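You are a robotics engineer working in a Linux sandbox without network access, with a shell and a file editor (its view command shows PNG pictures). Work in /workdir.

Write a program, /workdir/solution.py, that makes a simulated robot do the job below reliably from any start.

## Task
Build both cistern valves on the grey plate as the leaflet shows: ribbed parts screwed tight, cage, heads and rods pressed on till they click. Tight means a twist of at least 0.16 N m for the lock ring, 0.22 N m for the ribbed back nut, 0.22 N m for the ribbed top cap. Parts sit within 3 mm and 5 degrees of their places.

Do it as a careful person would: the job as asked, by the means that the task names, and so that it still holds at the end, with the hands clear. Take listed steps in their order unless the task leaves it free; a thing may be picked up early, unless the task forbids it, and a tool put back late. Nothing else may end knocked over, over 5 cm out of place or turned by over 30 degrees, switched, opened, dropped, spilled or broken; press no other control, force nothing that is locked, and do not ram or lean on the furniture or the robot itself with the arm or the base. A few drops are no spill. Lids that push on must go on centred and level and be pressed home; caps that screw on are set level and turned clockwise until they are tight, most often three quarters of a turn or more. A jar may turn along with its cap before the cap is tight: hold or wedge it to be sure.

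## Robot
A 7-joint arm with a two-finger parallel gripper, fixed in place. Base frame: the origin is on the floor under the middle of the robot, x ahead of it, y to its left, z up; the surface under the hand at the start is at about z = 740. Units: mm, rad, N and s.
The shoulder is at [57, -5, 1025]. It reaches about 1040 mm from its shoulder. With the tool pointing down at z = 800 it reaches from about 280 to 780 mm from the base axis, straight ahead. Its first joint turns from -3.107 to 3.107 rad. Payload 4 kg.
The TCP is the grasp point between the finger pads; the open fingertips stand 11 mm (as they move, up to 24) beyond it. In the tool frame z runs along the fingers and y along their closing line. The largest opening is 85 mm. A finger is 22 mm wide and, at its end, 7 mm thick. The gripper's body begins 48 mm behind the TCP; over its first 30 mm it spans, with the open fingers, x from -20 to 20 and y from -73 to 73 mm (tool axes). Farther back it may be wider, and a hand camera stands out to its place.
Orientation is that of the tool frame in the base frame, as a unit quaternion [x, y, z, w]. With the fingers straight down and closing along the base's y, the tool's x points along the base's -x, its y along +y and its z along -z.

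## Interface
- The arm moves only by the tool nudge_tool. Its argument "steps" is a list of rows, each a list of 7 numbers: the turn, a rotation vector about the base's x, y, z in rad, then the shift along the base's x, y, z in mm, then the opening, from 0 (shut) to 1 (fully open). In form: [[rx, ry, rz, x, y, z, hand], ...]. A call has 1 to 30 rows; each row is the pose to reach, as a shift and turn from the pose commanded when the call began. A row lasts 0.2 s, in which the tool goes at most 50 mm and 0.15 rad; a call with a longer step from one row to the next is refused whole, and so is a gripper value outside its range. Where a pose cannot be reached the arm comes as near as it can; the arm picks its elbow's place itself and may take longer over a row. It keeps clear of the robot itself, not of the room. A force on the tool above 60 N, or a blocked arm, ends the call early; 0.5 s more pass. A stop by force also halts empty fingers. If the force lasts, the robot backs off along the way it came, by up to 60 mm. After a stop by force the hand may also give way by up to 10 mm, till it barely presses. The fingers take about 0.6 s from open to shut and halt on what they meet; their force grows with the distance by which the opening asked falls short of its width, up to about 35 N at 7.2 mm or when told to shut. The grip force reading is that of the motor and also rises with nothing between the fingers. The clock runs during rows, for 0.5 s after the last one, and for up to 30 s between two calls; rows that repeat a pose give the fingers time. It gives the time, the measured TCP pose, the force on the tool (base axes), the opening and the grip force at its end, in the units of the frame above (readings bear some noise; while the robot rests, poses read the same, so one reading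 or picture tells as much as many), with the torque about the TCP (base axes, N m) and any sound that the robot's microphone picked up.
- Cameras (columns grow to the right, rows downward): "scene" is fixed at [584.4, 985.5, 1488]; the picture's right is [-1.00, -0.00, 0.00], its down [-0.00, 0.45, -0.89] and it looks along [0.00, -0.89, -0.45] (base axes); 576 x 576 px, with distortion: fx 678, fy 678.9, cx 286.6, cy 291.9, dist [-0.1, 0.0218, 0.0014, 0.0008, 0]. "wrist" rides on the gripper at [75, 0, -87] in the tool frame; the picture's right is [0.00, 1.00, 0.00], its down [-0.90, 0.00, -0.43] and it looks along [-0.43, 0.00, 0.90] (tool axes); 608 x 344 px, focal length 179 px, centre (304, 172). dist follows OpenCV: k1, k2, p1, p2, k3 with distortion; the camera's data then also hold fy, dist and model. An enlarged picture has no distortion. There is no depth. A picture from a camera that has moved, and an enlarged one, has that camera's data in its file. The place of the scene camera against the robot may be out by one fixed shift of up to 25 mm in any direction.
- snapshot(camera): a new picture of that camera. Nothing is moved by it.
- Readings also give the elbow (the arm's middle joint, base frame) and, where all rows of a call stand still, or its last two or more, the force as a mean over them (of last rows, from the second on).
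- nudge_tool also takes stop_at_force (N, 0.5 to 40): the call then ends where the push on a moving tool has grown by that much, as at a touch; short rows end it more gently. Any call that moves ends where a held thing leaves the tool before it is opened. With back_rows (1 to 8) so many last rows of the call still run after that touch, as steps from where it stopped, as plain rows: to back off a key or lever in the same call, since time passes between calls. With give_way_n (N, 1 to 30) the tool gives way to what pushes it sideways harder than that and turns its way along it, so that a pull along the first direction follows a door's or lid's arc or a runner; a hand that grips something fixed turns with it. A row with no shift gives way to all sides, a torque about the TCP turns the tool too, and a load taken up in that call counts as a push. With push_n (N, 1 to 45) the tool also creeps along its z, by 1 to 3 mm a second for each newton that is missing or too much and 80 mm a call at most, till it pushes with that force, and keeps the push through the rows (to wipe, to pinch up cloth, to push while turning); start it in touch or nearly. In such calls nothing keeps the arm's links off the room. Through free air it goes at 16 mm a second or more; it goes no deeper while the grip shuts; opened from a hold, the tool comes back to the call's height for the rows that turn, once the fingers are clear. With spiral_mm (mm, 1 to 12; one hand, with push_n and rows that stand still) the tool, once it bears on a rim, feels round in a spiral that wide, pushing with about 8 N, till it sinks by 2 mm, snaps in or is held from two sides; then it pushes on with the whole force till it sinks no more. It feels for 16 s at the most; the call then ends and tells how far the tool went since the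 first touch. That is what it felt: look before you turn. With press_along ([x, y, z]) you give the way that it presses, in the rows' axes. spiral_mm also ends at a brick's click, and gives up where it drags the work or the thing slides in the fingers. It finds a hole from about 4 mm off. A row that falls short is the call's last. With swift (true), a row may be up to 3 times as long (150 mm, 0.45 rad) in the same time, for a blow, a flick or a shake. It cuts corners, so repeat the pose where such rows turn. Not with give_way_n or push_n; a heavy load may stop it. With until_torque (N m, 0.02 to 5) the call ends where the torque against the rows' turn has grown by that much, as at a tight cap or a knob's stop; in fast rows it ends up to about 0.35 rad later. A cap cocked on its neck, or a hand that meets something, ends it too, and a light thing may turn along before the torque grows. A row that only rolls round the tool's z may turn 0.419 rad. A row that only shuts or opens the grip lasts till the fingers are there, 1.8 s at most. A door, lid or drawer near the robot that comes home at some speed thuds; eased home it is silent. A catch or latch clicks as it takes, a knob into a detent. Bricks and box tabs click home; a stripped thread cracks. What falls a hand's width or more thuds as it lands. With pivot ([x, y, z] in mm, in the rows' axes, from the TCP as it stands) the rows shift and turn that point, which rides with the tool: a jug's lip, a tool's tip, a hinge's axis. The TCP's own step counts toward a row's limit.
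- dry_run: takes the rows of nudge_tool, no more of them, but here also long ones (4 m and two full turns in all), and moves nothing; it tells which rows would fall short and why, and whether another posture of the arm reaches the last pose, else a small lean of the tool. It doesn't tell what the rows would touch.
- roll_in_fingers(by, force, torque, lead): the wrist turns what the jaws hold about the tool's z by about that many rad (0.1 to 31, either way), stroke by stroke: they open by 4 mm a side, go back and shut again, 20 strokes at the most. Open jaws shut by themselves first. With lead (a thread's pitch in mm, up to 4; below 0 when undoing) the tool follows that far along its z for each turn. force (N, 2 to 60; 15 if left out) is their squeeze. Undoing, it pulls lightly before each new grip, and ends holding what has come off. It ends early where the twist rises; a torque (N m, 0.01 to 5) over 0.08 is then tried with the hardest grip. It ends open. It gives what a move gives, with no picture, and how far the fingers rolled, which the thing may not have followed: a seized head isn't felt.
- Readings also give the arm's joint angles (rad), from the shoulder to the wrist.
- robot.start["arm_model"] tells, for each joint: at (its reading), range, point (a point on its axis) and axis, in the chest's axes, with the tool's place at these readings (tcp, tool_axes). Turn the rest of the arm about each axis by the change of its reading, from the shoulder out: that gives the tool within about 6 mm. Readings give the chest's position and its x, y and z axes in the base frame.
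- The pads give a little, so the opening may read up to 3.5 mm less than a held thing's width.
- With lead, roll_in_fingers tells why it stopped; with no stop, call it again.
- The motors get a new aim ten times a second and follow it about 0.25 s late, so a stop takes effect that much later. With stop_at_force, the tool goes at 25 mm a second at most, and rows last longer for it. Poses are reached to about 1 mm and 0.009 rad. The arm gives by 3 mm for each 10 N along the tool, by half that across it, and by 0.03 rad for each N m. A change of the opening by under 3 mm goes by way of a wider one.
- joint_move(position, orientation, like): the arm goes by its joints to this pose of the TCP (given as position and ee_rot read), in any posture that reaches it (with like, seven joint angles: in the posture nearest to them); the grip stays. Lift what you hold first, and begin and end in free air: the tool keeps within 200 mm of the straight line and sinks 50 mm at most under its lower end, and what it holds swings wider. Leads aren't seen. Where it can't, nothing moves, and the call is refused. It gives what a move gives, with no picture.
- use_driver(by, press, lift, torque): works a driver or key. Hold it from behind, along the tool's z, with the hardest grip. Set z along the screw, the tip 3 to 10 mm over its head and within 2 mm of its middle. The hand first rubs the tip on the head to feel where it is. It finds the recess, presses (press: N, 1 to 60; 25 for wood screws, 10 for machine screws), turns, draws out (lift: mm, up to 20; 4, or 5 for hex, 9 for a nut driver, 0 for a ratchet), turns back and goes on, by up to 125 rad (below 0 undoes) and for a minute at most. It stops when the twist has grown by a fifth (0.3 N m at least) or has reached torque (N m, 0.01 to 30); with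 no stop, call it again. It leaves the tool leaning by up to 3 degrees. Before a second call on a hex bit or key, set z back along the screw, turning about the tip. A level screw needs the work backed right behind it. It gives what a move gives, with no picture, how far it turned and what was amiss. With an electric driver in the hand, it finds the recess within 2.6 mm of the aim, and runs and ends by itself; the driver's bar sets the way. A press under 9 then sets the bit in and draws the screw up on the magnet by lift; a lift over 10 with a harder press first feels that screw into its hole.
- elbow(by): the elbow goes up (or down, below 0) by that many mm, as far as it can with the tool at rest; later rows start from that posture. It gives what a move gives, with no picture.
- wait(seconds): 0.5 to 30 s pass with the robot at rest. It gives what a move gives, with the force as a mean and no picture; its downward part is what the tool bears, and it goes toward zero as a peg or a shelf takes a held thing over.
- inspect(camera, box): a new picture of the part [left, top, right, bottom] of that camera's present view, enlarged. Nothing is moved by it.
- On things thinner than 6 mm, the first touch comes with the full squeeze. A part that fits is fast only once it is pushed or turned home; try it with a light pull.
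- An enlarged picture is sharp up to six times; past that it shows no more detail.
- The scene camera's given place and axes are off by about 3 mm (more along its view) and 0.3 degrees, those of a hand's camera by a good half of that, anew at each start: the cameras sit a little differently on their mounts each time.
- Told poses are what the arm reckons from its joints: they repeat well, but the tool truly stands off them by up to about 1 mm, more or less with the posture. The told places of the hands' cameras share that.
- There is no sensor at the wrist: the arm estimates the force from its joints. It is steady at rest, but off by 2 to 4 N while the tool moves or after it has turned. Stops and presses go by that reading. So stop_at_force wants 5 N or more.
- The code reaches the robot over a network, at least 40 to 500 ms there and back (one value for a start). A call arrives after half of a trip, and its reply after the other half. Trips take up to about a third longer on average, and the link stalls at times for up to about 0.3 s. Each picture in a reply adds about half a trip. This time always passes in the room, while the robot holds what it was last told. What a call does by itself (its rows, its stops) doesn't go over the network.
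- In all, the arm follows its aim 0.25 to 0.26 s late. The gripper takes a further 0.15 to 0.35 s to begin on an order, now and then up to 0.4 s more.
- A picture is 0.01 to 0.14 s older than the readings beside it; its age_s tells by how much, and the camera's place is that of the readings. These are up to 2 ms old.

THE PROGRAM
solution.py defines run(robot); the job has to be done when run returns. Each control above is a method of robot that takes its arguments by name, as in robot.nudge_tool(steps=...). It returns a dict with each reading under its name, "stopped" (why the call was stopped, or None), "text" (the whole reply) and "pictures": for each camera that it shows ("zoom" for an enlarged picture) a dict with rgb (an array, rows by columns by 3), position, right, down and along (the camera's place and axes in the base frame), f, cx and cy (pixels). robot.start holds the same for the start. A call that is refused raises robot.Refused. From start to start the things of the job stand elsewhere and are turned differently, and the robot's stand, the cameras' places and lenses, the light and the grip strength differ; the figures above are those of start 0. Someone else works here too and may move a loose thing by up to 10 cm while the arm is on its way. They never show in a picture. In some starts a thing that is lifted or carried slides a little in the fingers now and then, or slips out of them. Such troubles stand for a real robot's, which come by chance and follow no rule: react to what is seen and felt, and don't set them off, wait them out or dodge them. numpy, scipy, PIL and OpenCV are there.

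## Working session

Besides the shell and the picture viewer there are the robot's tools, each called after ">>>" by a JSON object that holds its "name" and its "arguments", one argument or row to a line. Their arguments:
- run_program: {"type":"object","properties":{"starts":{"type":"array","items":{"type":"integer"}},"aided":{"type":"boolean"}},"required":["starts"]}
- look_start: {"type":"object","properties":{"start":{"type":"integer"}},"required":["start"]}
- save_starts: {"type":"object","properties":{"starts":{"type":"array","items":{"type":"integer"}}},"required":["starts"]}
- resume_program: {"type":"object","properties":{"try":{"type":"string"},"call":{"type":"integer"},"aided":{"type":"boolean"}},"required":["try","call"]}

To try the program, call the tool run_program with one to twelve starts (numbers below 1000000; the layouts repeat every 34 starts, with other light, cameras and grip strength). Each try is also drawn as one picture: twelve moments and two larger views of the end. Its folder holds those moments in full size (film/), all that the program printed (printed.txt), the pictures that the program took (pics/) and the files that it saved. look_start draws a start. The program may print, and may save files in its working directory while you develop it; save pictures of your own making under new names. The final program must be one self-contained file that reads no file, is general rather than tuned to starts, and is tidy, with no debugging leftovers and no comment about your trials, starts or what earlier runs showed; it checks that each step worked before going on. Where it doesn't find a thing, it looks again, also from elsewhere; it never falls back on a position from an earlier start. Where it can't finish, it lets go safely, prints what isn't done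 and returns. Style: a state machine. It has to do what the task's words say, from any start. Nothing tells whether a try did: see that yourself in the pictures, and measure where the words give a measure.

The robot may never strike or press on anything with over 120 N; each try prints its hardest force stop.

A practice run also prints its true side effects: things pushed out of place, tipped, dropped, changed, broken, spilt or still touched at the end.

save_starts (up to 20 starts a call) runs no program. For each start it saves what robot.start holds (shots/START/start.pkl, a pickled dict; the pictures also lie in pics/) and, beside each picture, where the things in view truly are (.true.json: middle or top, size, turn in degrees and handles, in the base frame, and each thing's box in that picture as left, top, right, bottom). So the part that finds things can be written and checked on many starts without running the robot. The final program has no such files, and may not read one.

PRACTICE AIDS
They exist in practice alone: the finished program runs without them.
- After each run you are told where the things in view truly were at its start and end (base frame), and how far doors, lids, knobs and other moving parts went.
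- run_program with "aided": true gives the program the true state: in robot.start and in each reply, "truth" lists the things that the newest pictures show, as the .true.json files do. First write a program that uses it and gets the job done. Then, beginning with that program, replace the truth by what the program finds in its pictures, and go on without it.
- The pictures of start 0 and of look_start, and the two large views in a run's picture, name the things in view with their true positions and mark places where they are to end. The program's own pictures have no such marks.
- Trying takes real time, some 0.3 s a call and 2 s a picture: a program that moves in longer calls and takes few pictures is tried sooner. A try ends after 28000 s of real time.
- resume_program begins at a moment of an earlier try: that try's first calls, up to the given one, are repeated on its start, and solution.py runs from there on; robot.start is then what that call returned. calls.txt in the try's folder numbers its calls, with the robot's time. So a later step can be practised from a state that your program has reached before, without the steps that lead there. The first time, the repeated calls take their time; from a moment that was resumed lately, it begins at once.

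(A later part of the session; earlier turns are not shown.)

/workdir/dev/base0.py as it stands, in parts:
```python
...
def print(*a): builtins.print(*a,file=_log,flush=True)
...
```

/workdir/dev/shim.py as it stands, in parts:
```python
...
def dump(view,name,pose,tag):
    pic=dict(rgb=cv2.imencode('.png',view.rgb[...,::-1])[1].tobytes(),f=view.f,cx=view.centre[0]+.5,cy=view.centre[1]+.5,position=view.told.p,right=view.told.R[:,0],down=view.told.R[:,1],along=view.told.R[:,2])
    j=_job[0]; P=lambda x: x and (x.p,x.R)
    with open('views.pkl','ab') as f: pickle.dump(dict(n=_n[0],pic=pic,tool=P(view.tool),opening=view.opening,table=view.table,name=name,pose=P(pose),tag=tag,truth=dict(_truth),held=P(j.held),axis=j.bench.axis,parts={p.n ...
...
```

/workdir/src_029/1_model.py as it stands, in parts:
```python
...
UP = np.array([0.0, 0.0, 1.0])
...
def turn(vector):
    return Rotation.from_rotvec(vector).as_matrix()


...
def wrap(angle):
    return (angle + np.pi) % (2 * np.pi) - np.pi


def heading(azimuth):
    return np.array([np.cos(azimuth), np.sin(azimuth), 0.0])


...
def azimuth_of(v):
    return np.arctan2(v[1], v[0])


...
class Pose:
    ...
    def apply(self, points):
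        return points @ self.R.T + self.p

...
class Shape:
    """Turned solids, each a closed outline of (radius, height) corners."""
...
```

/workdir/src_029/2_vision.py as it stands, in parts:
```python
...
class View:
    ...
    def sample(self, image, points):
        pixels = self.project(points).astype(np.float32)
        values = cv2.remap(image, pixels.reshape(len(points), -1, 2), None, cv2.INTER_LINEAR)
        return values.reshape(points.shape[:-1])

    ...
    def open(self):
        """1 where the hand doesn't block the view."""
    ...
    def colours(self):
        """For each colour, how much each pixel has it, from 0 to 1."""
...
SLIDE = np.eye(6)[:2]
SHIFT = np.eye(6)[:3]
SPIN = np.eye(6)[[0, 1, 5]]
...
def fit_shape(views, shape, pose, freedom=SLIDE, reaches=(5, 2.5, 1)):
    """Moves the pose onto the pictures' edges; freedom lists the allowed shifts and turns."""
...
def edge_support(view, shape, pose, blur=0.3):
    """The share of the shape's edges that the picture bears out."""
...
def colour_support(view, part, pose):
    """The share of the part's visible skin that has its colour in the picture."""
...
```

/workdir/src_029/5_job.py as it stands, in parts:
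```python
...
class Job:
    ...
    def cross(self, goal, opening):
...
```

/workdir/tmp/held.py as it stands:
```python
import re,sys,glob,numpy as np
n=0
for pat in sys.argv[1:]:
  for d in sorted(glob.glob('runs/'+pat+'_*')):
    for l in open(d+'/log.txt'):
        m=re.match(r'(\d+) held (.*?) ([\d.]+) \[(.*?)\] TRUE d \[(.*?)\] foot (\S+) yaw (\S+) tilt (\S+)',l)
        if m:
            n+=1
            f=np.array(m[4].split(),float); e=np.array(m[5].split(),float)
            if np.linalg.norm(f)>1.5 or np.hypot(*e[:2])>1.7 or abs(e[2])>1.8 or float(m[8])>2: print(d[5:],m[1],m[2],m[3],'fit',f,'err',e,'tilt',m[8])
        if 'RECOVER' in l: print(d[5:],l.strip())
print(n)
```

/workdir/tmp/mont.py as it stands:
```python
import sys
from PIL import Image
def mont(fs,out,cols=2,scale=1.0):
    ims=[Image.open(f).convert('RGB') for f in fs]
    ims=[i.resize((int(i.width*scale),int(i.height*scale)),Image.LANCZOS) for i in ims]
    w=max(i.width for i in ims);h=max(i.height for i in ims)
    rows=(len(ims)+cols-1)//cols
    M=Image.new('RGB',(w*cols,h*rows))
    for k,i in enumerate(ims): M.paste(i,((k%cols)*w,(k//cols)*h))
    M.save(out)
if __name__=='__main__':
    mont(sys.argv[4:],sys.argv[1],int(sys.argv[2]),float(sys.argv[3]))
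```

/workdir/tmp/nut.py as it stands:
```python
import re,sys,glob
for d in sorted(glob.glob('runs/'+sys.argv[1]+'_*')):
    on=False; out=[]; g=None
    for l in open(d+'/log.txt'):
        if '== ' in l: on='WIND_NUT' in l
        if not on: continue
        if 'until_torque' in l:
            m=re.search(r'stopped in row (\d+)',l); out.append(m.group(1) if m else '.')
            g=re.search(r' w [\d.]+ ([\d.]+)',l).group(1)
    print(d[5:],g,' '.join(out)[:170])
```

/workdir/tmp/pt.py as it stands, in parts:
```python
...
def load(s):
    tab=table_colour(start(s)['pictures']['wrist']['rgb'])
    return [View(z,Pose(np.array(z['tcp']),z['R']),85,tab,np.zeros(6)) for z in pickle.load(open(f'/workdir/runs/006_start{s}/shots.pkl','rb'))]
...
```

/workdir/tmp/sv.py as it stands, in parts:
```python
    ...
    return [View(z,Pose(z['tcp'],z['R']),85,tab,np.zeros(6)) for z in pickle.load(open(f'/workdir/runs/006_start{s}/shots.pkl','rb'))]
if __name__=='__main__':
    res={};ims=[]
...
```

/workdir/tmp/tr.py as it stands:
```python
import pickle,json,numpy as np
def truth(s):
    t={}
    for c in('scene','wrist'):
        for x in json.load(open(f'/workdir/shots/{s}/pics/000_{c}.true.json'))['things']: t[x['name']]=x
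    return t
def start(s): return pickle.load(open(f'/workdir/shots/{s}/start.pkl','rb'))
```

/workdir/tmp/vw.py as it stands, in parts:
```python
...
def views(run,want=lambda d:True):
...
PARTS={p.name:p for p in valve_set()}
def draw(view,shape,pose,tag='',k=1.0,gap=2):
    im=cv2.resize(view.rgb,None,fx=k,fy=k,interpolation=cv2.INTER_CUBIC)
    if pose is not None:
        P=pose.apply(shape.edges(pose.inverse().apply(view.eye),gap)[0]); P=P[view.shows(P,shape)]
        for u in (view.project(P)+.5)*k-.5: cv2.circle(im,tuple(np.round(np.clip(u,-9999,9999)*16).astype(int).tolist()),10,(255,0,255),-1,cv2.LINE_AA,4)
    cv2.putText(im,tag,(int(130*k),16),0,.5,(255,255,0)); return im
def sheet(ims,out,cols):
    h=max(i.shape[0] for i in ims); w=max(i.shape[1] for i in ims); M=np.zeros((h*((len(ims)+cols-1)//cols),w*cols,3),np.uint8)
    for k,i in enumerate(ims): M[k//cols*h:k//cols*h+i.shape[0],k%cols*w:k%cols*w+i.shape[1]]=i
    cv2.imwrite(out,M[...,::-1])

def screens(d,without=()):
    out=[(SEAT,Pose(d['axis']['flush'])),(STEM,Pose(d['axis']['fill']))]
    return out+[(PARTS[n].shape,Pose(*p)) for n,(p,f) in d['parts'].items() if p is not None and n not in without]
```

```bash
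cd /workdir && cat tmp/vw.py; cat tmp/pt.py; ls runs/029_start10 | grep -i 'v03[01]\|v06[23]\|v0817\|v059'; tmp/L 029_start10 585 598 200
```

```text
import pickle,sys,time,glob
for f in ('1_model','2_vision','3_arm','4_bench'): exec(open(f'/workdir/src/{f}.py').read())
np.set_printoptions(suppress=True,precision=2,linewidth=220)
import gzip
def states(run):
    out=[]
    with open(f'/workdir/runs/{run}/states.pkl','rb') as f:
        while True:
            try: out.append(pickle.load(f))
            except Exception: return out
def log(*a): pass
def err(*a): return ''
def mount_of(run):
    if glob.glob(f'/workdir/runs/{run}/states.pkl'): return states(run)[-1]['mount']
    return pickle.load(gzip.open(sorted(glob.glob(f'/workdir/runs/{run}/state*.gz'))[-1]))['mount']
def views(run,want=lambda d:True):
    m=mount_of(run); out=[]
    with open(f'/workdir/runs/{run}/views.pkl','rb') as f:
        while True:
            try: d=pickle.load(f)
            except Exception: break
            if not want(d): continue
            if isinstance(d['pic']['rgb'],bytes): d['pic']['rgb']=cv2.imdecode(np.frombuffer(d['pic']['rgb'],np.uint8),1)[...,::-1].copy()
            d['view']=View(d['pic'],Pose(*d['tool']),d['opening'],d['table'],m); d['pose']=d['pose'] and Pose(*d['pose']); d['run']=run; out.append(d)
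    return out
PARTS={p.name:p for p in valve_set()}
def draw(view,shape,pose,tag='',k=1.0,gap=2):
    im=cv2.resize(view.rgb,None,fx=k,fy=k,interpolation=cv2.INTER_CUBIC)
    if pose is not None:
        P=pose.apply(shape.edges(pose.inverse().apply(view.eye),gap)[0]); P=P[view.shows(P,shape)]
        for u in (view.project(P)+.5)*k-.5: cv2.circle(im,tuple(np.round(np.clip(u,-9999,9999)*16).astype(int).tolist()),10,(255,0,255),-1,cv2.LINE_AA,4)
    cv2.putText(im,tag,(int(130*k),16),0,.5,(255,255,0)); return im
def sheet(ims,out,cols):
    h=max(i.shape[0] for i in ims); w=max(i.shape[1] for i in ims); M=np.zeros((h*((len(ims)+cols-1)//cols),w*cols,3),np.uint8)
    for k,i in enumerate(ims): M[k//cols*h:k//cols*h+i.shape[0],k%cols*w:k%cols*w+i.shape[1]]=i
    cv2.imwrite(out,M[...,::-1])

def screens(d,without=()):
    out=[(SEAT,Pose(d['axis']['flush'])),(STEM,Pose(d['axis']['fill']))]
    return out+[(PARTS[n].shape,Pose(*p)) for n,(p,f) in d['parts'].items() if p is not None and n not in without]
from vw import *
import vw
from tr import truth,start
L=[]
def log(*a): L.append(a)
vw.log=log
def load(s):
    tab=table_colour(start(s)['pictures']['wrist']['rgb'])
    return [View(z,Pose(np.array(z['tcp']),z['R']),85,tab,np.zeros(6)) for z in pickle.load(open(f'/workdir/runs/006_start{s}/shots.pkl','rb'))]
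rng=np.random.default_rng(0)
LEANS={'flush seal':[180],'ribbed back nut':[180,104],'overflow pipe':[93],'blue float':[90],'weight ring':[90],'inlet filter':[90],'inlet head':[82,180],'valve cage':[90],'lock ring':[90,180],'diaphragm plug':[121],'ribbed top cap':[180],'rod head':[72,145,180],'green push rod':[86]}
for s in map(int,sys.argv[1:]):
    t=time.time(); T=truth(s); b=Bench(); pl=Plan(load(s))
    if not b.take_in(pl): print(s,'no plate'); continue
    b.find_standing(pl); t1=time.time()
    print('##',s,'bad',[p.name for p in b.parts if p.pose is None or apart(p.pose.p,T[p.name]['centre'])>6],round(t1-t))
    out=[]
    for p in b.parts:
        if p.pose:
            c=b.picking(p); n=L[-1]
            if not c or n[1]>12 or not c.fitting: out.append('%s r%.0f %.1f'%(p.name,apart(p.pose.p,SHOULDER),n[1]))
            base=p.pose.p
            for lean in LEANS.get(p.name,[]):
                R=attitude(rng.uniform(0,6.3),np.radians(lean)); pts=p.shape.points@R.T
                p.pose=Pose(base-np.r_[pts.mean(0)[:2],pts[:,2].min()],R); t=time.time()
                g=b.picking(p); txt='%s %d r%.0f:'%(p.name,lean,apart(base,SHOULDER))
                if not g: txt+='NONE'
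                else:
                    held=g.pose.inverse()@p.pose; txt+=' slant %.0f rel %.0f'%(180-np.degrees(g.pose.lean),180-np.degrees(held.lean))
                    if not g.fitting:
                        r=b.resting(p,held,g.width); txt+=' -> lean %.0f gap %.0f'%(np.degrees((r.pose@held).lean),(r.pose@held).apply(p.shape.points)[:,2].min()-740) if r else ' NO REST'
                print('     ',txt,'%.1fs'%(time.time()-t))
        p.pose=b.place_of(p); p.fitted=True
        if p.name in('lock ring','rod head','orange push rod'): g=b.gripping(b['valve cage'],60,82); out.append('cage %.1f %.2f'%(L[-1][1],np.pi-g.pose.lean))
    print('  ','; '.join(out),round(time.time()-t1))
v0309_3_tumbled.jpg
v0309_4_tumbled.jpg
v0309_5_tumbled.jpg
v0317_6_tumbled.jpg
v0317_7_tumbled.jpg
v0317_8_tumbled.jpg
v0590_6_gripped.jpg
v0597_7_dropped.jpg
v0629_0_tumbled.jpg
v0629_8_tumbled.jpg
v0629_9_tumbled.jpg
v0635_1_tumbled.jpg
v0635_2_tumbled.jpg
v0635_3_tumbled.jpg
v0638_4_loose.jpg
v0817_0_tumbled.jpg
v0817_1_tumbled.jpg
v0817_2_tumbled.jpg
585   > nudge {n:1,last:[0,0,0,0,0,0,0.75]} [105.1,-508.4,823.8] F [-1.94,-0.24,-0.64] T [-0.04,-0.28,-0.16] w 64.50 0.00 q3,6,7 [0.02,0.85,0.02] t 1586.80  
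586 loose ribbed top cap 0.50 [-0.06 -0.46  0.  ] TRUE d [-0.  -0.   0.6] foot 0 yaw -126 tilt 0
586 == PICK ribbed top cap 1 clicks 2 real 2354
587   > nudge {saf:8,n:13,last:[0,0,0,-0.06,-0.46,-59.2,0.75]} [104.9,-508.8,764.3] F [1.1,0.5,0.5] T [-0.04,0.06,0.07] w 64.50 0.20 q3,6,7 [0.02,0.71,0.03] t 1591.00  
588 loose ribbed top cap 0.37 [-0.03  0.14  0.  ] TRUE d [-0.   0.1  0.6] foot 0 yaw -126 tilt 0
589   > nudge {n:1,last:[0,0,0,0,0,0,0.0]} [104.9,-508.8,764.6] F [0.87,0.53,0.73] T [0.01,-0.03,0.03] w 47.20 43.40 q3,6,7 [0.02,0.71,0.03] t 1593.80  
590 gripped ribbed top cap REL 34.00 base -160.00 117.00 TRUE d [-0.2  0.1 -0.4] foot 0 yaw -126 tilt 0
591   > nudge {n:4,last:[0,0,0,0,0,25.0,0.0]} [104.9,-507.7,789.4] F [0,-1.0,-0.5] T [0.12,-0.07,-0.01] w 47.20 43.50 q3,6,7 [0.03,0.76,0.03] t 1596.30  
591 == CARRY ribbed top cap 1 clicks 2 real 2363
592   > nudge {n:7,last:[0,0,0,0,0,150,0.0]} [104.6,-507.7,939.9] F [0.4,-0.1,-1.0] T [0.03,-0.02,-0.14] w 47.20 43.30 q3,6,7 [0.05,1.14,0.03] t 1598.80  
593   > joint {} [397.6,-382.4,958.1] F [4.0,2.4,0.9] T [-0.1,0.25,0.1] w 0.00 34.60 q3,6,7 [0,1.19,0.06] t 1601.50 the held thing left the tool; the commanded pose is now the measured one {heard:thud
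594   > wait {seconds:0.8} [392.2,-387.7,957.9] F [1.39,-0.46,-0.17] T [0.21,0.2,0.11] w 0.00 33.60 q3,6,7 [0.01,1.2,0.05] t 1603.30  
594 == RECOVER ribbed top cap 1 clicks 2 real 2371
595   > nudge {n:1,last:[0,0,0,0,0,0,0.7]} [392.2,-387.7,958.0] F [1.0,-0.42,-0.44] T [0.17,0.13,0.1] w 59.60 0.10 q3,6,7 [0.01,1.2,0.05] t 1605.20  
596   > wait {seconds:3} [392.2,-387.7,958.0] F [0.48,-0.28,-0.33] T [0.14,0.03,0.09] w 59.60 0.20 q3,6,7 [0.01,1.2,0.05] t 1609.20  
597 dropped ribbed top cap REL 305.00 base -160.00 117.00 TRUE d [386.0,-436.0,748.0] foot 0 yaw 145 tilt 0
597 == SEARCH ribbed top cap 1 clicks 2 real 2376
598   > joint {} [397.2,-382.3,1100.6] F [1.1,0.1,-1.4] T [0.08,0.02,-0.05] w 59.60 0.10 q3,6,7 [0.03,1.61,0.02] t 1612.40  
```

```bash
cd /workdir && python3 tmp/mont.py tmp/m.png 3 1 runs/029_start10/v0317_*.jpg runs/029_start10/v0817_*.jpg && cd tmp && python3 - <<'E'
import pickle
f=open('../runs/029_start10/views.pkl','rb'); last=None
while True:
    try: d=pickle.load(f)
    except EOFError: break
    t=d['truth'].get('orange push rod')
    if t and (t['centre'],t['tilt'])!=last: last=(t['centre'],t['tilt']); print(d['n'],t['n'],last,t['yaw'])
print(d['truth'].get('rod stand'))
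E
```

```text
5 5 ([316.0, -487.0, 758.0], 57) 12.0
597 597 ([350.0, -463.0, 746.0], 85) 84.0
None
```

View /workdir/tmp/m.png

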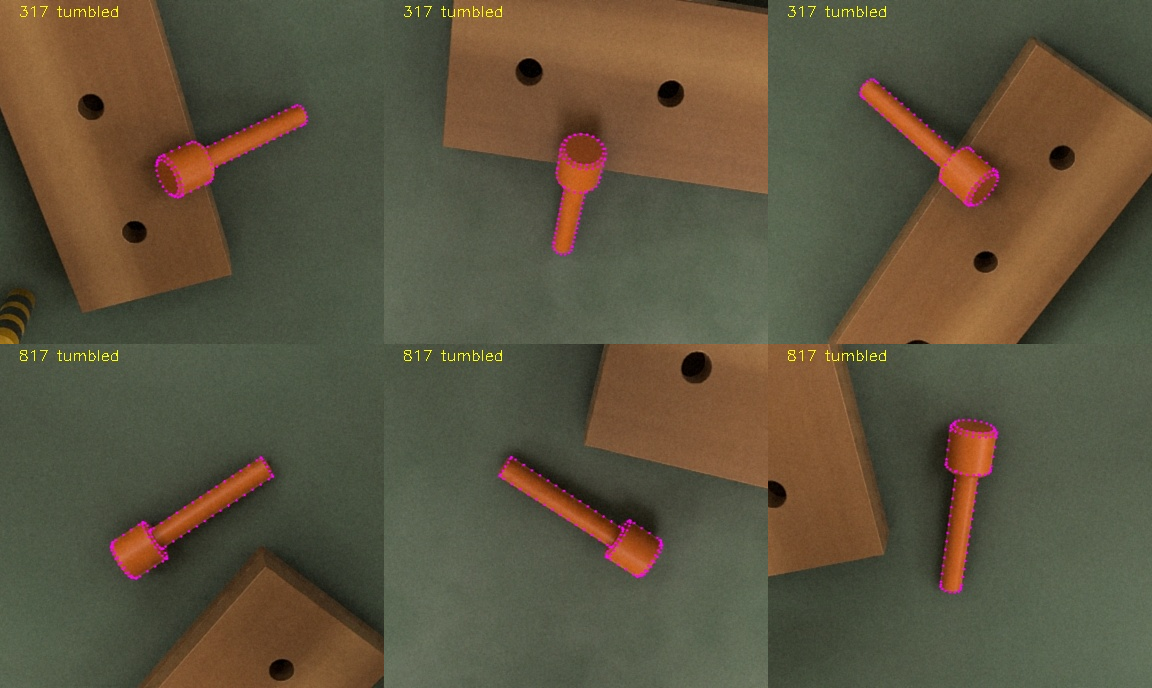

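```bash
cd /workdir
for s in 1 2 8 11 13 18; do grep -E '^[0-9]+ (check rod head|held rod head|gripped rod head|== ALIGN)' runs/029_start$s/log.txt | awk '/ALIGN/{printf "A "} !/ALIGN/{printf "%s:%s ", $2, $(NF-2)}'; echo; done; tmp/L 029_start13 665 672 200; grep -B3 -A3 'above 60\|60 N' runs/029_start7/log.txt | cut -c1-330 | head -12
```

```text
gripped:-154 held:-45 check:-42 check:-42 check:-41 check:-41 A check:-45 check:-45 
gripped:-109 held:-127 check:-132 check:-132 check:-132 check:-132 A check:-135 check:-135 
gripped:-12 held:-134 check:-131 check:-131 check:-131 check:-131 A check:-135 check:-135 
gripped:98 held:-133 check:-138 check:-138 check:-138 check:-138 A check:-135 check:-135 
gripped:162 held:-43 check:-40 check:-40 check:-40 check:-40 A check:-46 check:-46 A check:-43 check:-43 A check:-46 check:-46 A check:-43 check:-43 A check:-46 check:-46 A check:-43 check:-43 
gripped:-130 held:-44 check:-49 check:-49 check:-49 check:-49 A check:-46 check:-46 
665 check rod head 0.38 [-0.23 -0.1   0.  ] TRUE d [-1.  -0.   0.5] foot 157 yaw -40 tilt 0
665 check rod head 0.38 [-0.23 -0.1   0.  ] TRUE d [-1.  -0.   0.5] foot 157 yaw -40 tilt 0
665 == ALIGN rod head 1 clicks 3 real 2728
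666   > joint {} [458.9,318.1,930.2] F [1.9,-0.5,0.7] T [0.07,0.13,0.05] w 85.20 0.00 q3,6,7 [-0.01,1.11,0.04] t 1945.60  
667   > nudge {n:1,last:[0,0,0,0,0,0,0.69]} [459.0,318.1,930.1] F [1.06,-0.29,1.0] T [0,-0.01,0.06] w 59.20 0.10 q3,6,7 [-0.01,1.11,0.04] t 1947.40  
668   > nudge {n:12,last:[0,0,0,0,0,0,0.5]} [459.0,317.9,930.4] F [1.0,-0.88,1.8] T [0.02,-0.06,0.08] w 48.40 19.70 q3,6,7 [-0.01,1.11,0.04] t 1951.50  
669   > wait {seconds:0.5} [459.0,318.0,930.4] F [1.0,-0.9,1.74] T [0.05,-0.04,0.03] w 48.40 19.90 q3,6,7 [-0.02,1.11,0.04] t 1953.00  
670   > nudge {n:3,last:[0,0,-0.1,0,0,0,0.5]} [458.9,318.1,930.4] F [3.1,0.7,2.0] T [-0.09,0.31,0.08] w 48.40 20.40 q3,6,7 [0.01,1.11,-0.04] t 1954.80  
671   > nudge {n:1,last:[0,0,0,0,0,0,0.74]} [459.0,318.2,930.4] F [3.44,0.39,1.75] T [-0.01,0.36,0.1] w 63.10 0.10 q3,6,7 [0.01,1.12,-0.04] t 1956.50  
671 == CHECK rod head 3 clicks 3 real 2747
672   > nudge {n:3,last:[0,0,0,0,0,45.0,0.74]} [459.3,317.8,975.6] F [1.0,1.2,0.8] T [-0.11,-0.01,0.14] w 63.10 0.00 q3,6,7 [0.01,1.24,-0.04] t 1958.30  
584   > nudge {'n': 2, 'last': [0.0, 0.0, 0.0, 0.0, 0.0, 0.0, 0.42]} [600.4, -246.8, 908.4] F [-1.17, 0.19, -0.69] T [0.15, -0.05, -0.21] w 35.70 0.10 q3,6,7 [0.16, 1.24, 0.08] t 1466.70  
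585   > nudge {'n': 5, 'last': [0.0, 0.0, 0.45, 0.0, 0.0, 0.0, 0.42]} [600.5, -246.2, 908.0] F [-0.8, -0.9, -1.2] T [0.25, -0.04, -0.08] w 35.70 0.00 q3,6,7 [0.06, 1.23, 0.47] t 1468.50  
586   > nudge {'n': 4, 'last': [0.0, 0.0, 0.0, 0.0, 0.0, -7.0, 0.42]} [599.9, -246.0, 901.7] F [-1.0, -0.7, 2.1] T [0.26, -0.08, -0.01] w 36.00 0.10 q3,6,7 [0.06, 1.21, 0.47] t 1470.20  
587   > nudge {'push_n': 40, 'n': 18, 'last': [0.0, 0.0, -0.9, 0.0, 0.0, 0.0, 0.42]} [595.7, -244.2, 901.8] F [-1.4, 1.7, 3.0] T [-0.1, -0.09, -0.07] w 35.10 1.40 q3,6,7 [0.26, 1.16, -0.24] t 1474.60 stopped in row 18: the force on the tool passed its limit at 60 N (the readings are from after the stop); the commanded pose is no
587 == TIGHTEN_RING lock ring 2 clicks 1 real 2349
588   > nudge {'n': 3, 'last': [0.0, 0.0, 0.0, 0.0, 0.0, 60.0, 0.42]} [594.7, -245.1, 959.5] F [-0.2, -1.0, -1.2] T [0.22, 0.06, -0.21] w 36.00 0.10 q3,6,7 [0.27, 1.3, -0.26] t 1476.00  
589   > joint {} [601.3, -247.0, 962.2] F [0.0, -0.1, -0.2] T [-0.1, 0.16, -0.34] w 36.00 0.00 q3,6,7 [0.01, 1.38, 0.0] t 1477.80  
```

```bash
cd /workdir && tmp/L 029_start2 317 332 210; python3 tmp/mont.py tmp/m.png 3 1 runs/029_start2/v0321_*.jpg runs/029_start2/v0326_*.jpg runs/029_start2/v0369_*.jpg runs/029_start11/v0502_*.jpg runs/029_start8/v0443_*.jpg runs/029_start9/v0051_*.jpg
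```

```text
317 loose overflow pipe 0.52 [1.55 2.26 0.  ] TRUE d [ 0.1 -1.1  0.2] foot 0 yaw 98 tilt 0
317 == PICK overflow pipe 1 clicks 0 real 1650
318   > nudge {saf:8,n:16,last:[0,0,0,1.55,2.26,-74.5,0.54]} [604.2,49.8,868.9] F [-1.9,0.3,-0.5] T [0.14,-0.17,0.06] w 46.40 0.10 q3,6,7 [-0.01,1.03,-0.01] t 861.90  
319 loose overflow pipe 0.47 [-0.09  0.27  0.  ] TRUE d [-0.  -0.8  0.2] foot 0 yaw 98 tilt 0
320   > nudge {n:1,last:[0,0,0,0,0,0,0.0]} [604.2,49.8,869.0] F [-2.25,0.2,-0.68] T [0.06,-0.22,0.07] w 30.10 33.60 q3,6,7 [-0.01,1.03,-0.01] t 864.00  
321 gripped overflow pipe TRUE d [ 0.  -1.7 -0.7] foot 0 yaw 98 tilt 0
322   > nudge {n:4,last:[0,0,0,0,0,25.0,0.0]} [604.2,50.1,894.1] F [-0.9,0.5,-0.4] T [0.01,-0.24,0.11] w 30.10 34.00 q3,6,7 [-0.01,1.09,-0.01] t 866.20  
322 == CARRY overflow pipe 1 clicks 0 real 1658
323   > nudge {n:5,last:[0,0,0,0,0,105.0,0.0]} [603.7,50,999.3] F [-1.0,-0.8,0.6] T [0.18,-0.12,0.07] w 29.40 34.10 q3,6,7 [-0.01,1.37,-0.01] t 868.10  
324   > joint {} [566.4,-213.9,998.2] F [-0.9,1.0,-0.1] T [-0.12,-0.28,0.1] w 29.40 33.40 q3,6,7 [0.03,1.38,-0.05] t 870.50  
325   > nudge {saf:14,n:3,last:[0,0,0,0,0,-24.75,0.0]} [565.9,-213.1,974.2] F [1.2,-0.4,0.9] T [0.11,0.3,0.09] w 29.40 34.20 q3,6,7 [0.03,1.31,-0.05] t 872.50  
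325 == LINE_UP overflow pipe 1 clicks 0 real 1665
326 held overflow pipe 0.24 [ 2.11 -0.21 -0.01] TRUE d [ 2.2 -2.3 11.5] foot 94 yaw 71 tilt 1
327   > nudge {n:4,last:[-0,-0,-0,-1.99,0.74,-13.01,0.0]} [564.2,-212.1,960.8] F [-1.4,-1.0,0.5] T [0.33,-0.12,0.16] w 29.40 33.30 q3,6,7 [0.03,1.27,-0.05] t 874.70  
327 == INSERT overflow pipe 1 clicks 0 real 1668
328   > nudge {saf:7,n:20,last:[0,0,0,0,0,-56.81,0.0]} [564.9,-212.5,916.4] F [1.5,0.4,-0.5] T [-0.27,0.43,-0.23] w 29.40 33.70 q3,6,7 [0.03,1.14,-0.05] t 879.30 STOP19 
328 insert foot 47.42 low 36
329   > nudge {saf:7,n:6,last:[0,0,0,0,0,-12.42,0.0]} [565.6,-212.6,916.1] F [0.4,-1.3,0.6] T [0.21,-0.05,-0.01] w 29.40 34.30 q3,6,7 [0.03,1.14,-0.05] t 881.00 STOP4 
329 insert foot 47.12 low 36
330 blocked overflow pipe TRUE d [ 2.3 -1.9 10.4] foot 36 yaw 71 tilt 0
331   > nudge {n:12,last:[0,0,0,0,0,51.88,0.0]} [564.1,-212.2,968.3] F [0,-1.0,-2.2] T [0.21,-0.23,0.03] w 29.40 34.10 q3,6,7 [0.04,1.29,-0.04] t 884.70  
331 == LINE_UP overflow pipe 2 clicks 0 real 1678
332 held overflow pipe 0.24 [ 2.12  0.33 -0.  ] TRUE d [ 2.3 -3.5 11.6] foot 87 yaw 72 tilt 1
```

View /workdir/tmp/m.png

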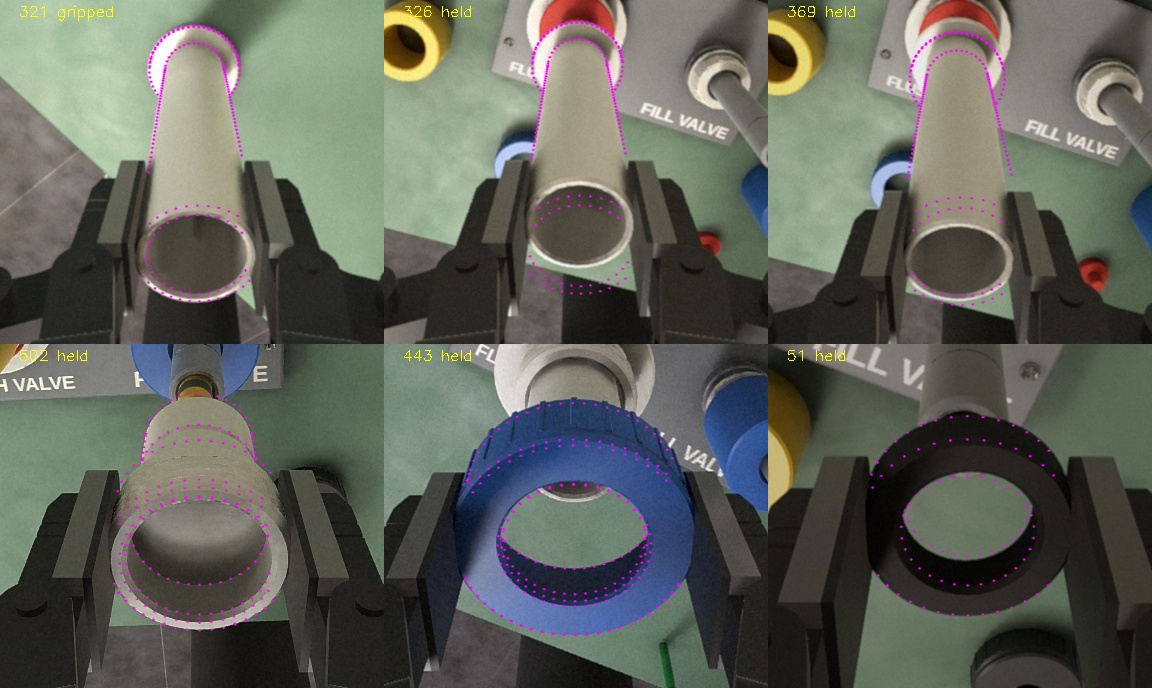

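```bash
cd /workdir/tmp && cat > hf.py <<'E'
from vw import *
import multiprocessing as mp
def sup(v,part,pose): return edge_support(v,part.shape,pose)*colour_support(v,part,pose)
def one(run):
    out=[]
    for d in views(run,lambda d:d['tag'] in('held','gripped')):
        v,part=d['view'],PARTS[d['name']]; v.screens=screens(d,[d['name']])
        guess=v.tool@Pose(*d['held']); t=d['truth'][d['name']]
        extra=[np.eye(6)[5]] if part.name=='rod head' else []
        A=fit_shape([v],part.shape,guess,np.array([*SLIDE]+extra))
        B=fit_shape([v],part.shape,A,np.array([*SHIFT]+extra),(2,1,1))
        C=fit_shape([v],part.shape,A,np.array([*SHIFT,np.r_[0,0,0,v.tool.R[:,1]]]+extra),(2,1,1))
        ax=np.column_stack([np.cross(UP,v.tool.R[:,1]),v.tool.R[:,1],UP])
        row=[]
        for P in (guess,A,B,C): row.append([*((P.apply(part.shape.middle)-t['centre'])@ax),np.degrees(np.arcsin(P.R[:,2]@ax[:,0])),sup(v,part,P)])
        out.append((run,d['n'],d['tag'],d['name'],t['tilt'],np.array(row)))
        d['view']=None
    return out
if __name__=='__main__':
    runs=[f'029_start{s}' for s in (1,2,3,7,8,9,10,11,13,18)]
    R=sum(mp.Pool(2).map(one,runs),[]); pickle.dump(R,open('hf.pkl','wb'))
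    for n in PARTS:
        a=np.array([r[5] for r in R if r[3]==n and r[2]=='held' and not(r[0]=='029_start2' and 320<r[1]<380)])
        print('%-16s'%n,' | '.join(' '.join('%4.1f±%.1f'%(a[:,k,j].mean(),a[:,k,j].std()) for j in js)+' %.2f'%a[:,k,4].mean() for k,js in enumerate([(0,2),(0,),(0,2),(0,2,3)])))
E
OMP_NUM_THREADS=1 python3 hf.py
```

```text
rubber washer     0.0±0.6 -1.3±0.7 0.24 | -0.8±0.8 0.50 | -0.5±0.6 -0.8±0.4 0.53 | -1.2±0.7 -1.8±0.4  3.1±0.5 0.57
flush seal       -0.2±0.5 -0.4±0.3 0.36 | -0.4±0.6 0.47 | -0.5±0.6 -0.7±0.9 0.48 | -0.6±0.6 -1.0±0.2  0.5±1.2 0.49
ribbed back nut  -0.4±0.5 -0.3±0.4 0.23 | -0.7±0.8 0.32 | -0.2±1.0  0.3±0.8 0.34 | -0.3±1.1  0.1±1.0  0.1±0.8 0.34
overflow pipe     0.0±0.5 -0.4±0.5 0.34 | -0.1±0.5 0.42 |  0.2±0.5 -0.0±0.5 0.43 |  0.3±0.5  0.1±0.4  0.0±0.1 0.43
blue float       -0.1±0.6 -0.4±0.4 0.20 |  0.0±0.4 0.39 | -0.2±0.5 -0.8±0.2 0.41 | -0.5±0.5 -0.9±0.3 -0.7±1.0 0.39
weight ring      -0.2±0.4 -0.5±0.3 0.33 | -0.2±0.4 0.46 | -0.3±0.4 -0.5±0.4 0.48 | -0.8±0.3 -1.2±0.4  1.2±0.3 0.51
inlet filter     -0.0±0.5 -0.1±0.4 0.01 | -0.2±0.3 0.03 | -1.5±1.9 -2.2±3.0 0.06 | -5.7±1.7 -8.6±2.8 -4.6±1.8 0.03
yellow float      0.1±0.5 -0.6±0.3 0.30 | -0.1±0.6 0.53 | -0.1±0.6 -0.6±0.3 0.57 | -0.2±0.6 -0.6±0.3  0.6±0.2 0.60
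inlet head       -0.2±0.7  0.6±0.6 0.17 |  0.1±0.7 0.36 | -0.2±0.4  0.3±0.4 0.38 | -0.1±0.5  0.3±0.4 -0.2±0.2 0.38
valve cage       -0.3±0.5  0.1±0.3 0.13 | -0.2±0.5 0.20 | -0.3±0.4 -0.0±0.3 0.21 | -0.3±0.4 -0.1±0.2 -0.0±0.1 0.21
lock ring        -0.3±0.9  0.0±0.7 0.29 | -0.3±0.9 0.43 |  0.2±0.8  0.5±0.7 0.47 | -0.1±0.7  0.1±0.4  0.6±0.4 0.49
diaphragm plug   -0.1±0.7 -0.3±0.4 0.35 | -0.5±0.7 0.56 | -0.6±0.5 -0.6±0.3 0.57 | -2.4±1.9 -3.5±2.8 -5.6±4.9 0.59
ribbed top cap   -0.2±0.5 -0.3±0.4 0.26 | -0.4±0.4 0.37 | -0.3±0.6 -0.2±0.5 0.39 | -0.3±0.4 -0.3±0.3  0.2±0.7 0.39
rod head         -0.2±0.5  0.5±0.4 0.17 | -0.2±0.4 0.25 |  0.0±0.6  0.9±0.9 0.26 | -0.2±0.7  0.7±0.8  0.5±0.6 0.27
green push rod   -0.1±0.3  0.3±0.3 0.17 |  0.0±0.3 0.29 | -0.4±0.5 -0.3±0.4 0.30 | -0.4±0.5 -0.3±0.5 -0.0±0.2 0.30
orange push rod  -0.3±0.8 -0.0±0.3 0.30 | -0.4±0.6 0.50 | -0.4±0.6 -0.0±0.5 0.50 | -0.5±0.7 -0.3±0.5 -0.1±0.2 0.50
```

```bash
cd /workdir/tmp && cat > ry.py <<'E'
from vw import *
runs=[f'029_start{s}' for s in (1,2,3,7,8,9,10,11,13,18)]
D=[d for r in runs for d in views(r,lambda d:d['name']=='rod head' and d['tag'] in('held','loose','check'))]
seen=set(); E=[]
for d in D:
    k=(d['run'],d['tag'],round(azimuth_of(d['view'].tool.R[:,0]),1),round(d['view'].tool.p[2]/20))
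    if k not in seen: seen.add(k); E.append(d)
D=E; print(len(D))
def sock(top): return [(3.9, 24.2), (7.2, 24.2), (7.2, top - 0.8), (6.3, top), (4.9, top), (3.9, top - 0.8)]
def shape(a,b,o=13): return Shape([(0, 0), (20, 0.7), (20, 15), (24.5, 15), (24.5, 23), (23.5, 24.2), (0, 24.2)],sock(a),sock(b),offsets=(0,o,-o))
if __name__=='__main__':
  for a,b,o in [(35,37,13),(36,36,13),(36.3,36.3,13),(37,37,13),(35,35,13),(36,36,12.5),(36,36,13.5)]:
    sh=shape(a,b,o); R={}; S=[]
    for d in D:
        v=d['view']; y=np.radians(d['truth']['rod head']['yaw'])
        P=fit_shape([v],sh,Pose(d['pose'].p,turn((y+.04*(-1)**d['n'])*UP)),SPIN,(2,1,1))
        R.setdefault(d['tag'],[]).append(np.degrees(wrap(azimuth_of(P.R[:,0])-y))); S.append(edge_support(v,sh,P))
    print(a,b,o,{k:'%.1f±%.1f'%(np.mean(x),np.std(x)) for k,x in R.items()},np.mean(S))
  sh=shape(36,36); ims=[]
  for d in [d for d in D if d['tag']=='held'][:6]:
    v=d['view']; y=np.radians(d['truth']['rod head']['yaw']); P=fit_shape([v],sh,Pose(d['pose'].p,turn(y*UP)),SLIDE,(2,1,1))
    ims.append(draw(v,sh,P,k=1.4)[40:,200:-200])
  sheet(ims,'m.png',3)
E
OMP_NUM_THREADS=1 python3 ry.py
```

```text
72
35 37 13 {'loose': '-1.1±1.3', 'held': '-0.5±2.1', 'check': '-0.7±1.3'} 0.4065593435571805
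36 36 13 {'loose': '-0.7±1.1', 'held': '-0.1±1.2', 'check': '-0.3±1.4'} 0.38926632039972514
36.3 36.3 13 {'loose': '-0.6±0.9', 'held': '-0.4±1.1', 'check': '-0.2±0.8'} 0.3957411161334441
37 37 13 {'loose': '-0.9±1.4', 'held': '-0.9±1.8', 'check': '-0.3±1.0'} 0.4180189427470296
35 35 13 {'loose': '-0.9±2.0', 'held': '-0.7±1.6', 'check': '0.0±2.5'} 0.4062628807409858
36 36 12.5 {'loose': '-0.9±1.4', 'held': '-0.6±1.5', 'check': '-0.3±2.0'} 0.37547353911046244
36 36 13.5 {'loose': '-0.2±0.5', 'held': '0.1±0.4', 'check': '0.1±0.6'} 0.45180428615179047
```

View /workdir/tmp/m.png

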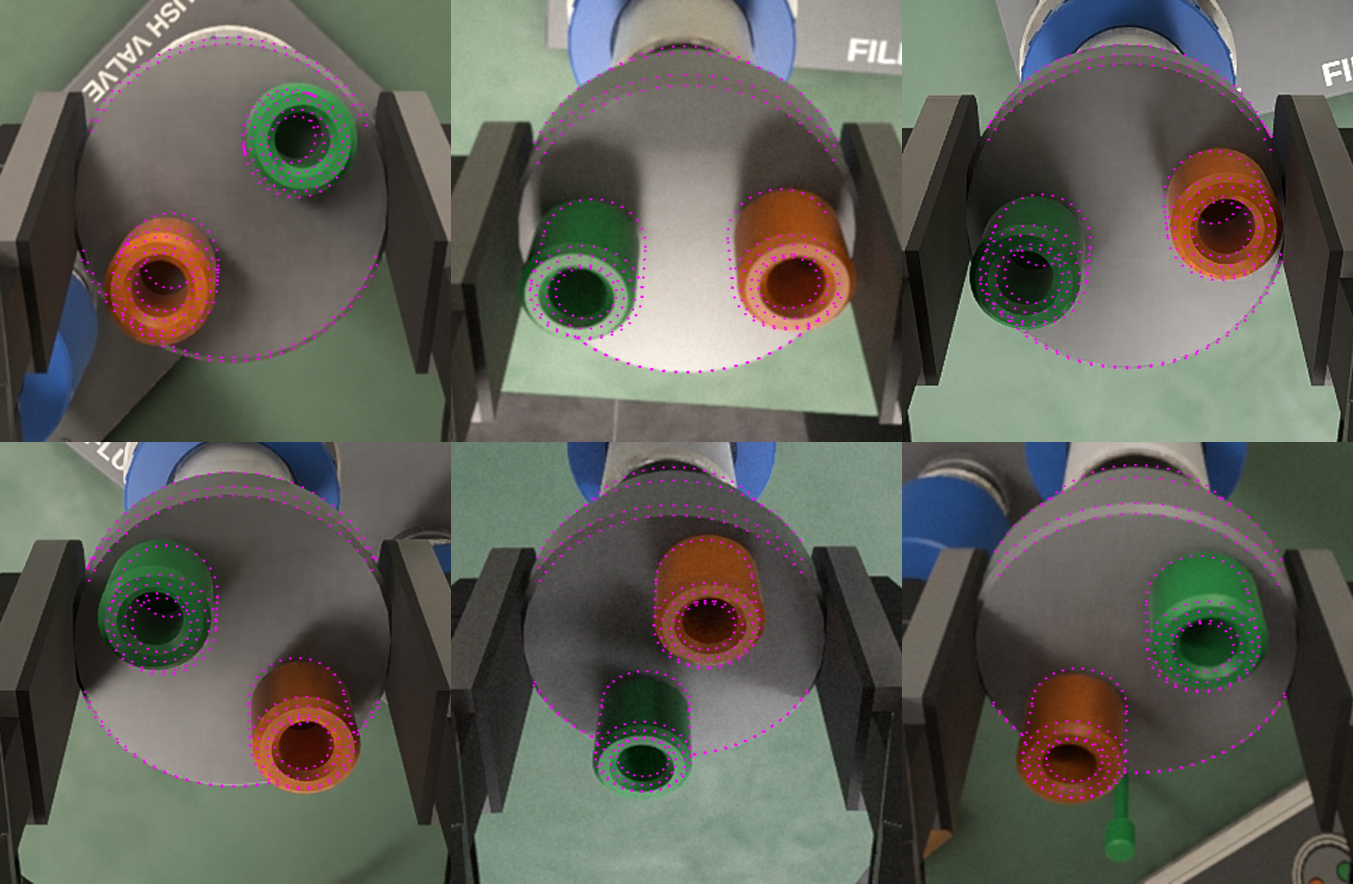

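```bash
cd /workdir/tmp && cat > ry2.py <<'E'
from ry import *
def mk(top,o,ri,ro,c,body):
    s=[(ri, 24.2), (ro, 24.2), (ro, top - c), (ro-c, top), (ri+c, top), (ri, top - c)]
    return Shape(body,s,s,offsets=(0,o,-o))
b0=[(0, 0), (20, 0.7), (20, 15), (24.5, 15), (24.5, 23), (23.5, 24.2), (0, 24.2)]
b1=[(0, 0), (20, 0.7), (20, 15), (24.6, 15), (24.6, 23), (23.6, 24), (0, 24)]
for a in [(36,13.5,3.9,7.2,.9,b0),(36,14,3.9,7.2,.9,b0),(36,14,3.9,7.2,1,b1),(36,14,3.9,7.3,1,b1),(36,14,4,7.5,1,b1),(36,14,3.8,7.3,1,b1),(36.3,14,3.9,7.3,1,b1),(36,14.3,3.9,7.3,1,b1),(36,13.8,3.9,7.3,1,b1)]:
    sh=mk(*a); R={}; S=[]
    for d in D:
        v=d['view']; y=np.radians(d['truth']['rod head']['yaw'])
        P=fit_shape([v],sh,Pose(d['pose'].p,turn((y+.04*(-1)**d['n'])*UP)),SPIN,(2,1,1))
        R.setdefault(d['tag'],[]).append(np.degrees(wrap(azimuth_of(P.R[:,0])-y))); S.append(edge_support(v,sh,P))
    print(a[:5],{k:'%.1f±%.1f'%(np.mean(x),np.std(x)) for k,x in R.items()},round(np.mean(S),3))
E
OMP_NUM_THREADS=1 python3 ry2.py
python3 - <<'E'
from vw import *
ims=[]
for r in (1,2,3,7,8,9):
    for d in views(f'029_start{r}',lambda d:d['name']=='inlet filter' and d['tag']=='held'):
        v=d['view']; ims.append(draw(v,PARTS['inlet filter'].shape,d['pose'])[:,150:-150])
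sheet(ims,'m.png',6)
E
```

```text
72
(36, 13.5, 3.9, 7.2, 0.9) {'loose': '-0.2±0.5', 'held': '0.0±0.4', 'check': '0.0±0.5'} 0.453
(36, 14, 3.9, 7.2, 0.9) {'loose': '0.1±0.3', 'held': '0.0±0.3', 'check': '-0.0±0.4'} 0.535
(36, 14, 3.9, 7.2, 1) {'loose': '0.1±0.3', 'held': '0.1±0.3', 'check': '0.0±0.4'} 0.512
(36, 14, 3.9, 7.3, 1) {'loose': '0.0±0.3', 'held': '0.0±0.3', 'check': '-0.0±0.4'} 0.552
(36, 14, 4, 7.5, 1) {'loose': '0.0±0.3', 'held': '0.0±0.3', 'check': '-0.0±0.4'} 0.577
(36, 14, 3.8, 7.3, 1) {'loose': '0.0±0.3', 'held': '0.0±0.3', 'check': '-0.0±0.4'} 0.558
(36.3, 14, 3.9, 7.3, 1) {'loose': '0.0±0.3', 'held': '0.0±0.3', 'check': '-0.0±0.4'} 0.541
(36, 14.3, 3.9, 7.3, 1) {'loose': '0.1±0.3', 'held': '0.0±0.3', 'check': '-0.1±0.5'} 0.523
(36, 13.8, 3.9, 7.3, 1) {'loose': '-0.0±0.3', 'held': '0.0±0.3', 'check': '0.1±0.4'} 0.52
```

View /workdir/tmp/m.png

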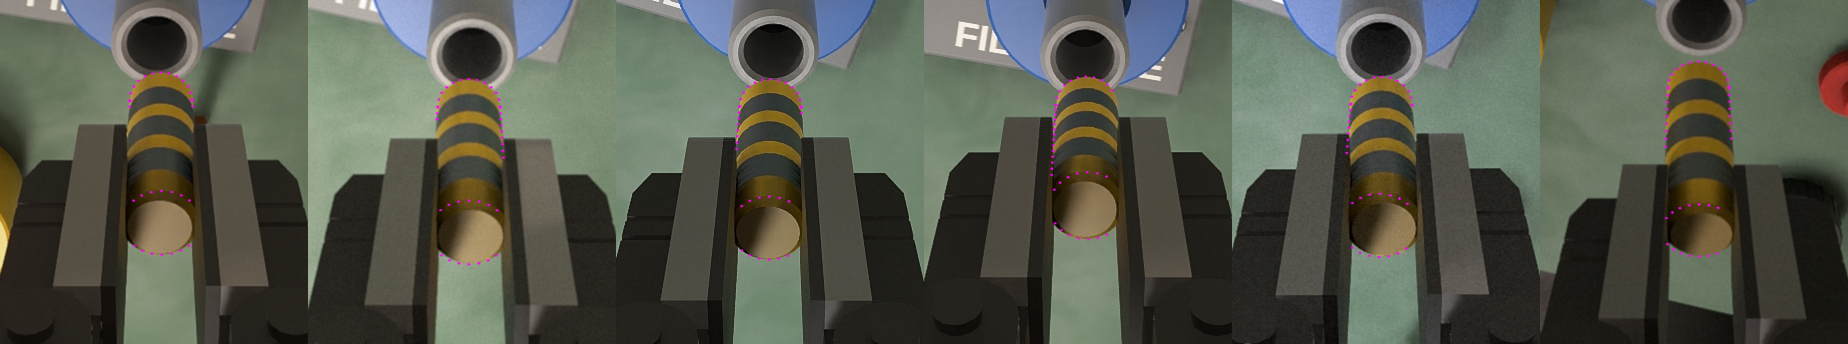

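```bash
cd /workdir/tmp && python3 - <<'E'
from vw import *
rows=[]
z=np.arange(-2,40,.25)
for r in (1,2,3,7,8,9,10,11):
    for d in views(f'029_start{r}',lambda d:d['name']=='inlet filter' and d['tag']=='loose'):
        v=d['view']; P=d['pose']; a=azimuth_of(v.eye-P.p)
        pts=P.p+5.4*heading(a)+z[:,None]*UP
        if v.tool.p[2]<800: rows.append(v.sample(v.colours['yellow'],pts)); last=d
m=np.mean(rows,0); b=m>0.5
print([(float(z[i]+.12),bool(b[i+1])) for i in np.nonzero(b[1:]!=b[:-1])[0]])
sheet([draw(last['view'],PARTS['inlet filter'].shape,last['pose'],k=2)],'m.png',1)
E
cat sh.py | head -40
```

```text
[(0.87, True), (6.12, False), (11.87, True), (15.87, False), (21.37, True), (25.37, False), (30.87, True)]
from vw import *
INIT={
'inlet head':[[(0,0),(14.3,0.8),(14.3,18),(13.6,19),(13.6,32),(18.7,33),(18.7,48.2),(17.5,49.5),(15.6,49.5),(14.4,48.2),(14.4,39.5),(0,39.5)]],
'valve cage':[[(26.6,0.5),(30,0.7),(30,13.3),(26.6,13.3)],[(15.6,80),(30,80.5),(30,87.4),(20,88.2),(20.9,99.7),(20.9,110.7),(19.6,112),(16.8,112),(15.6,110.8)]],
'ribbed top cap':[[(19.2,0.5),(24,0.7),(24,16),(23,17),(7.8,17),(6.8,16),(7,14),(19.2,14)]],
'rod head':[[(0,0),(19.7,0.7),(19.7,15),(24.5,15.5),(24.5,23),(23.5,24),(0,24)],[(3.9,24),(7.2,24),(7.2,34),(6.2,35),(4.8,35),(3.9,34)],[(3.9,24),(7.2,24),(7.2,36),(6.2,37),(4.8,37),(3.9,36)]],
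'ribbed back nut':[[(10.4,0.5),(20.3,0.7),(20.3,2.5),(17,3),(17,15.2),(16,16),(11.3,16),(10.4,15.2)]],
'lock ring':[[(21.5,0.5),(26,0.7),(26,18),(25,19),(16.6,19),(15.6,18),(15.6,16),(21.5,16)]],
'diaphragm plug':[[(0,0),(13.8,0.7),(13.8,9),(12.8,10),(6,10),(6,22),(5,23),(0,23)]],
'green push rod':[[(0,0),(3.5,1),(3.5,44),(7,44.8),(7,55),(6,56),(0,56)]],
'inlet filter':[[(0,0),(5.4,0.7),(5.4,36),(4.5,37),(0,37)]],
}
def mk(o,off=13.0):
    return Shape(o[0],o[1],o[2],offsets=(0,off,-off)) if name=='rod head' else Shape(*o)
for name in sys.argv[1:]:
    G=[]
    for run in ('028_start6','028_start4','028_start10'):
        D=views(run,lambda d:d['tag'] in('check','loose') and d['name']==name)
        for tag in('loose','check'):
            g=[d for d in D if d['tag']==tag][-2:]
            if len(g)==2:
                for d in g: d['view'].screens=[s for s in screens(d,[name]) if apart(s[1].p,d['pose'].p)<20]
                G.append([[d['view'] for d in g],g[-1]['pose']])
    o=[np.array(x,float) for x in INIT[name]]
    def score(sh):
        t=0
        for vs,pose in G:
            for v in vs:
                f=v.probe(sh,pose,0.5)
                if f: t+=(f[3]*np.exp(-.5*(f[2]/max(.25*v.scale(pose.p),1))**2)).max(1).sum()
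        return t
    old=PARTS[name].shape; s0=[np.mean([edge_support(v,old,p) for v in vs]) for vs,p in G]; p0=[p.p for _,p in G]
    for it,step in enumerate((.3,.3,.2,.1)):
        sh=mk(o)
        for g in G: g[1]=fit_shape(g[0],sh,g[1],SPIN,(1.5,1))
        best=score(sh)
        for k in range(len(o)):
            for i in range(len(o[k])):
                if o[k][i,0]==0: continue
                for d in ((1,0),(-1,0),(0,1.5),(0,-1.5)):
```

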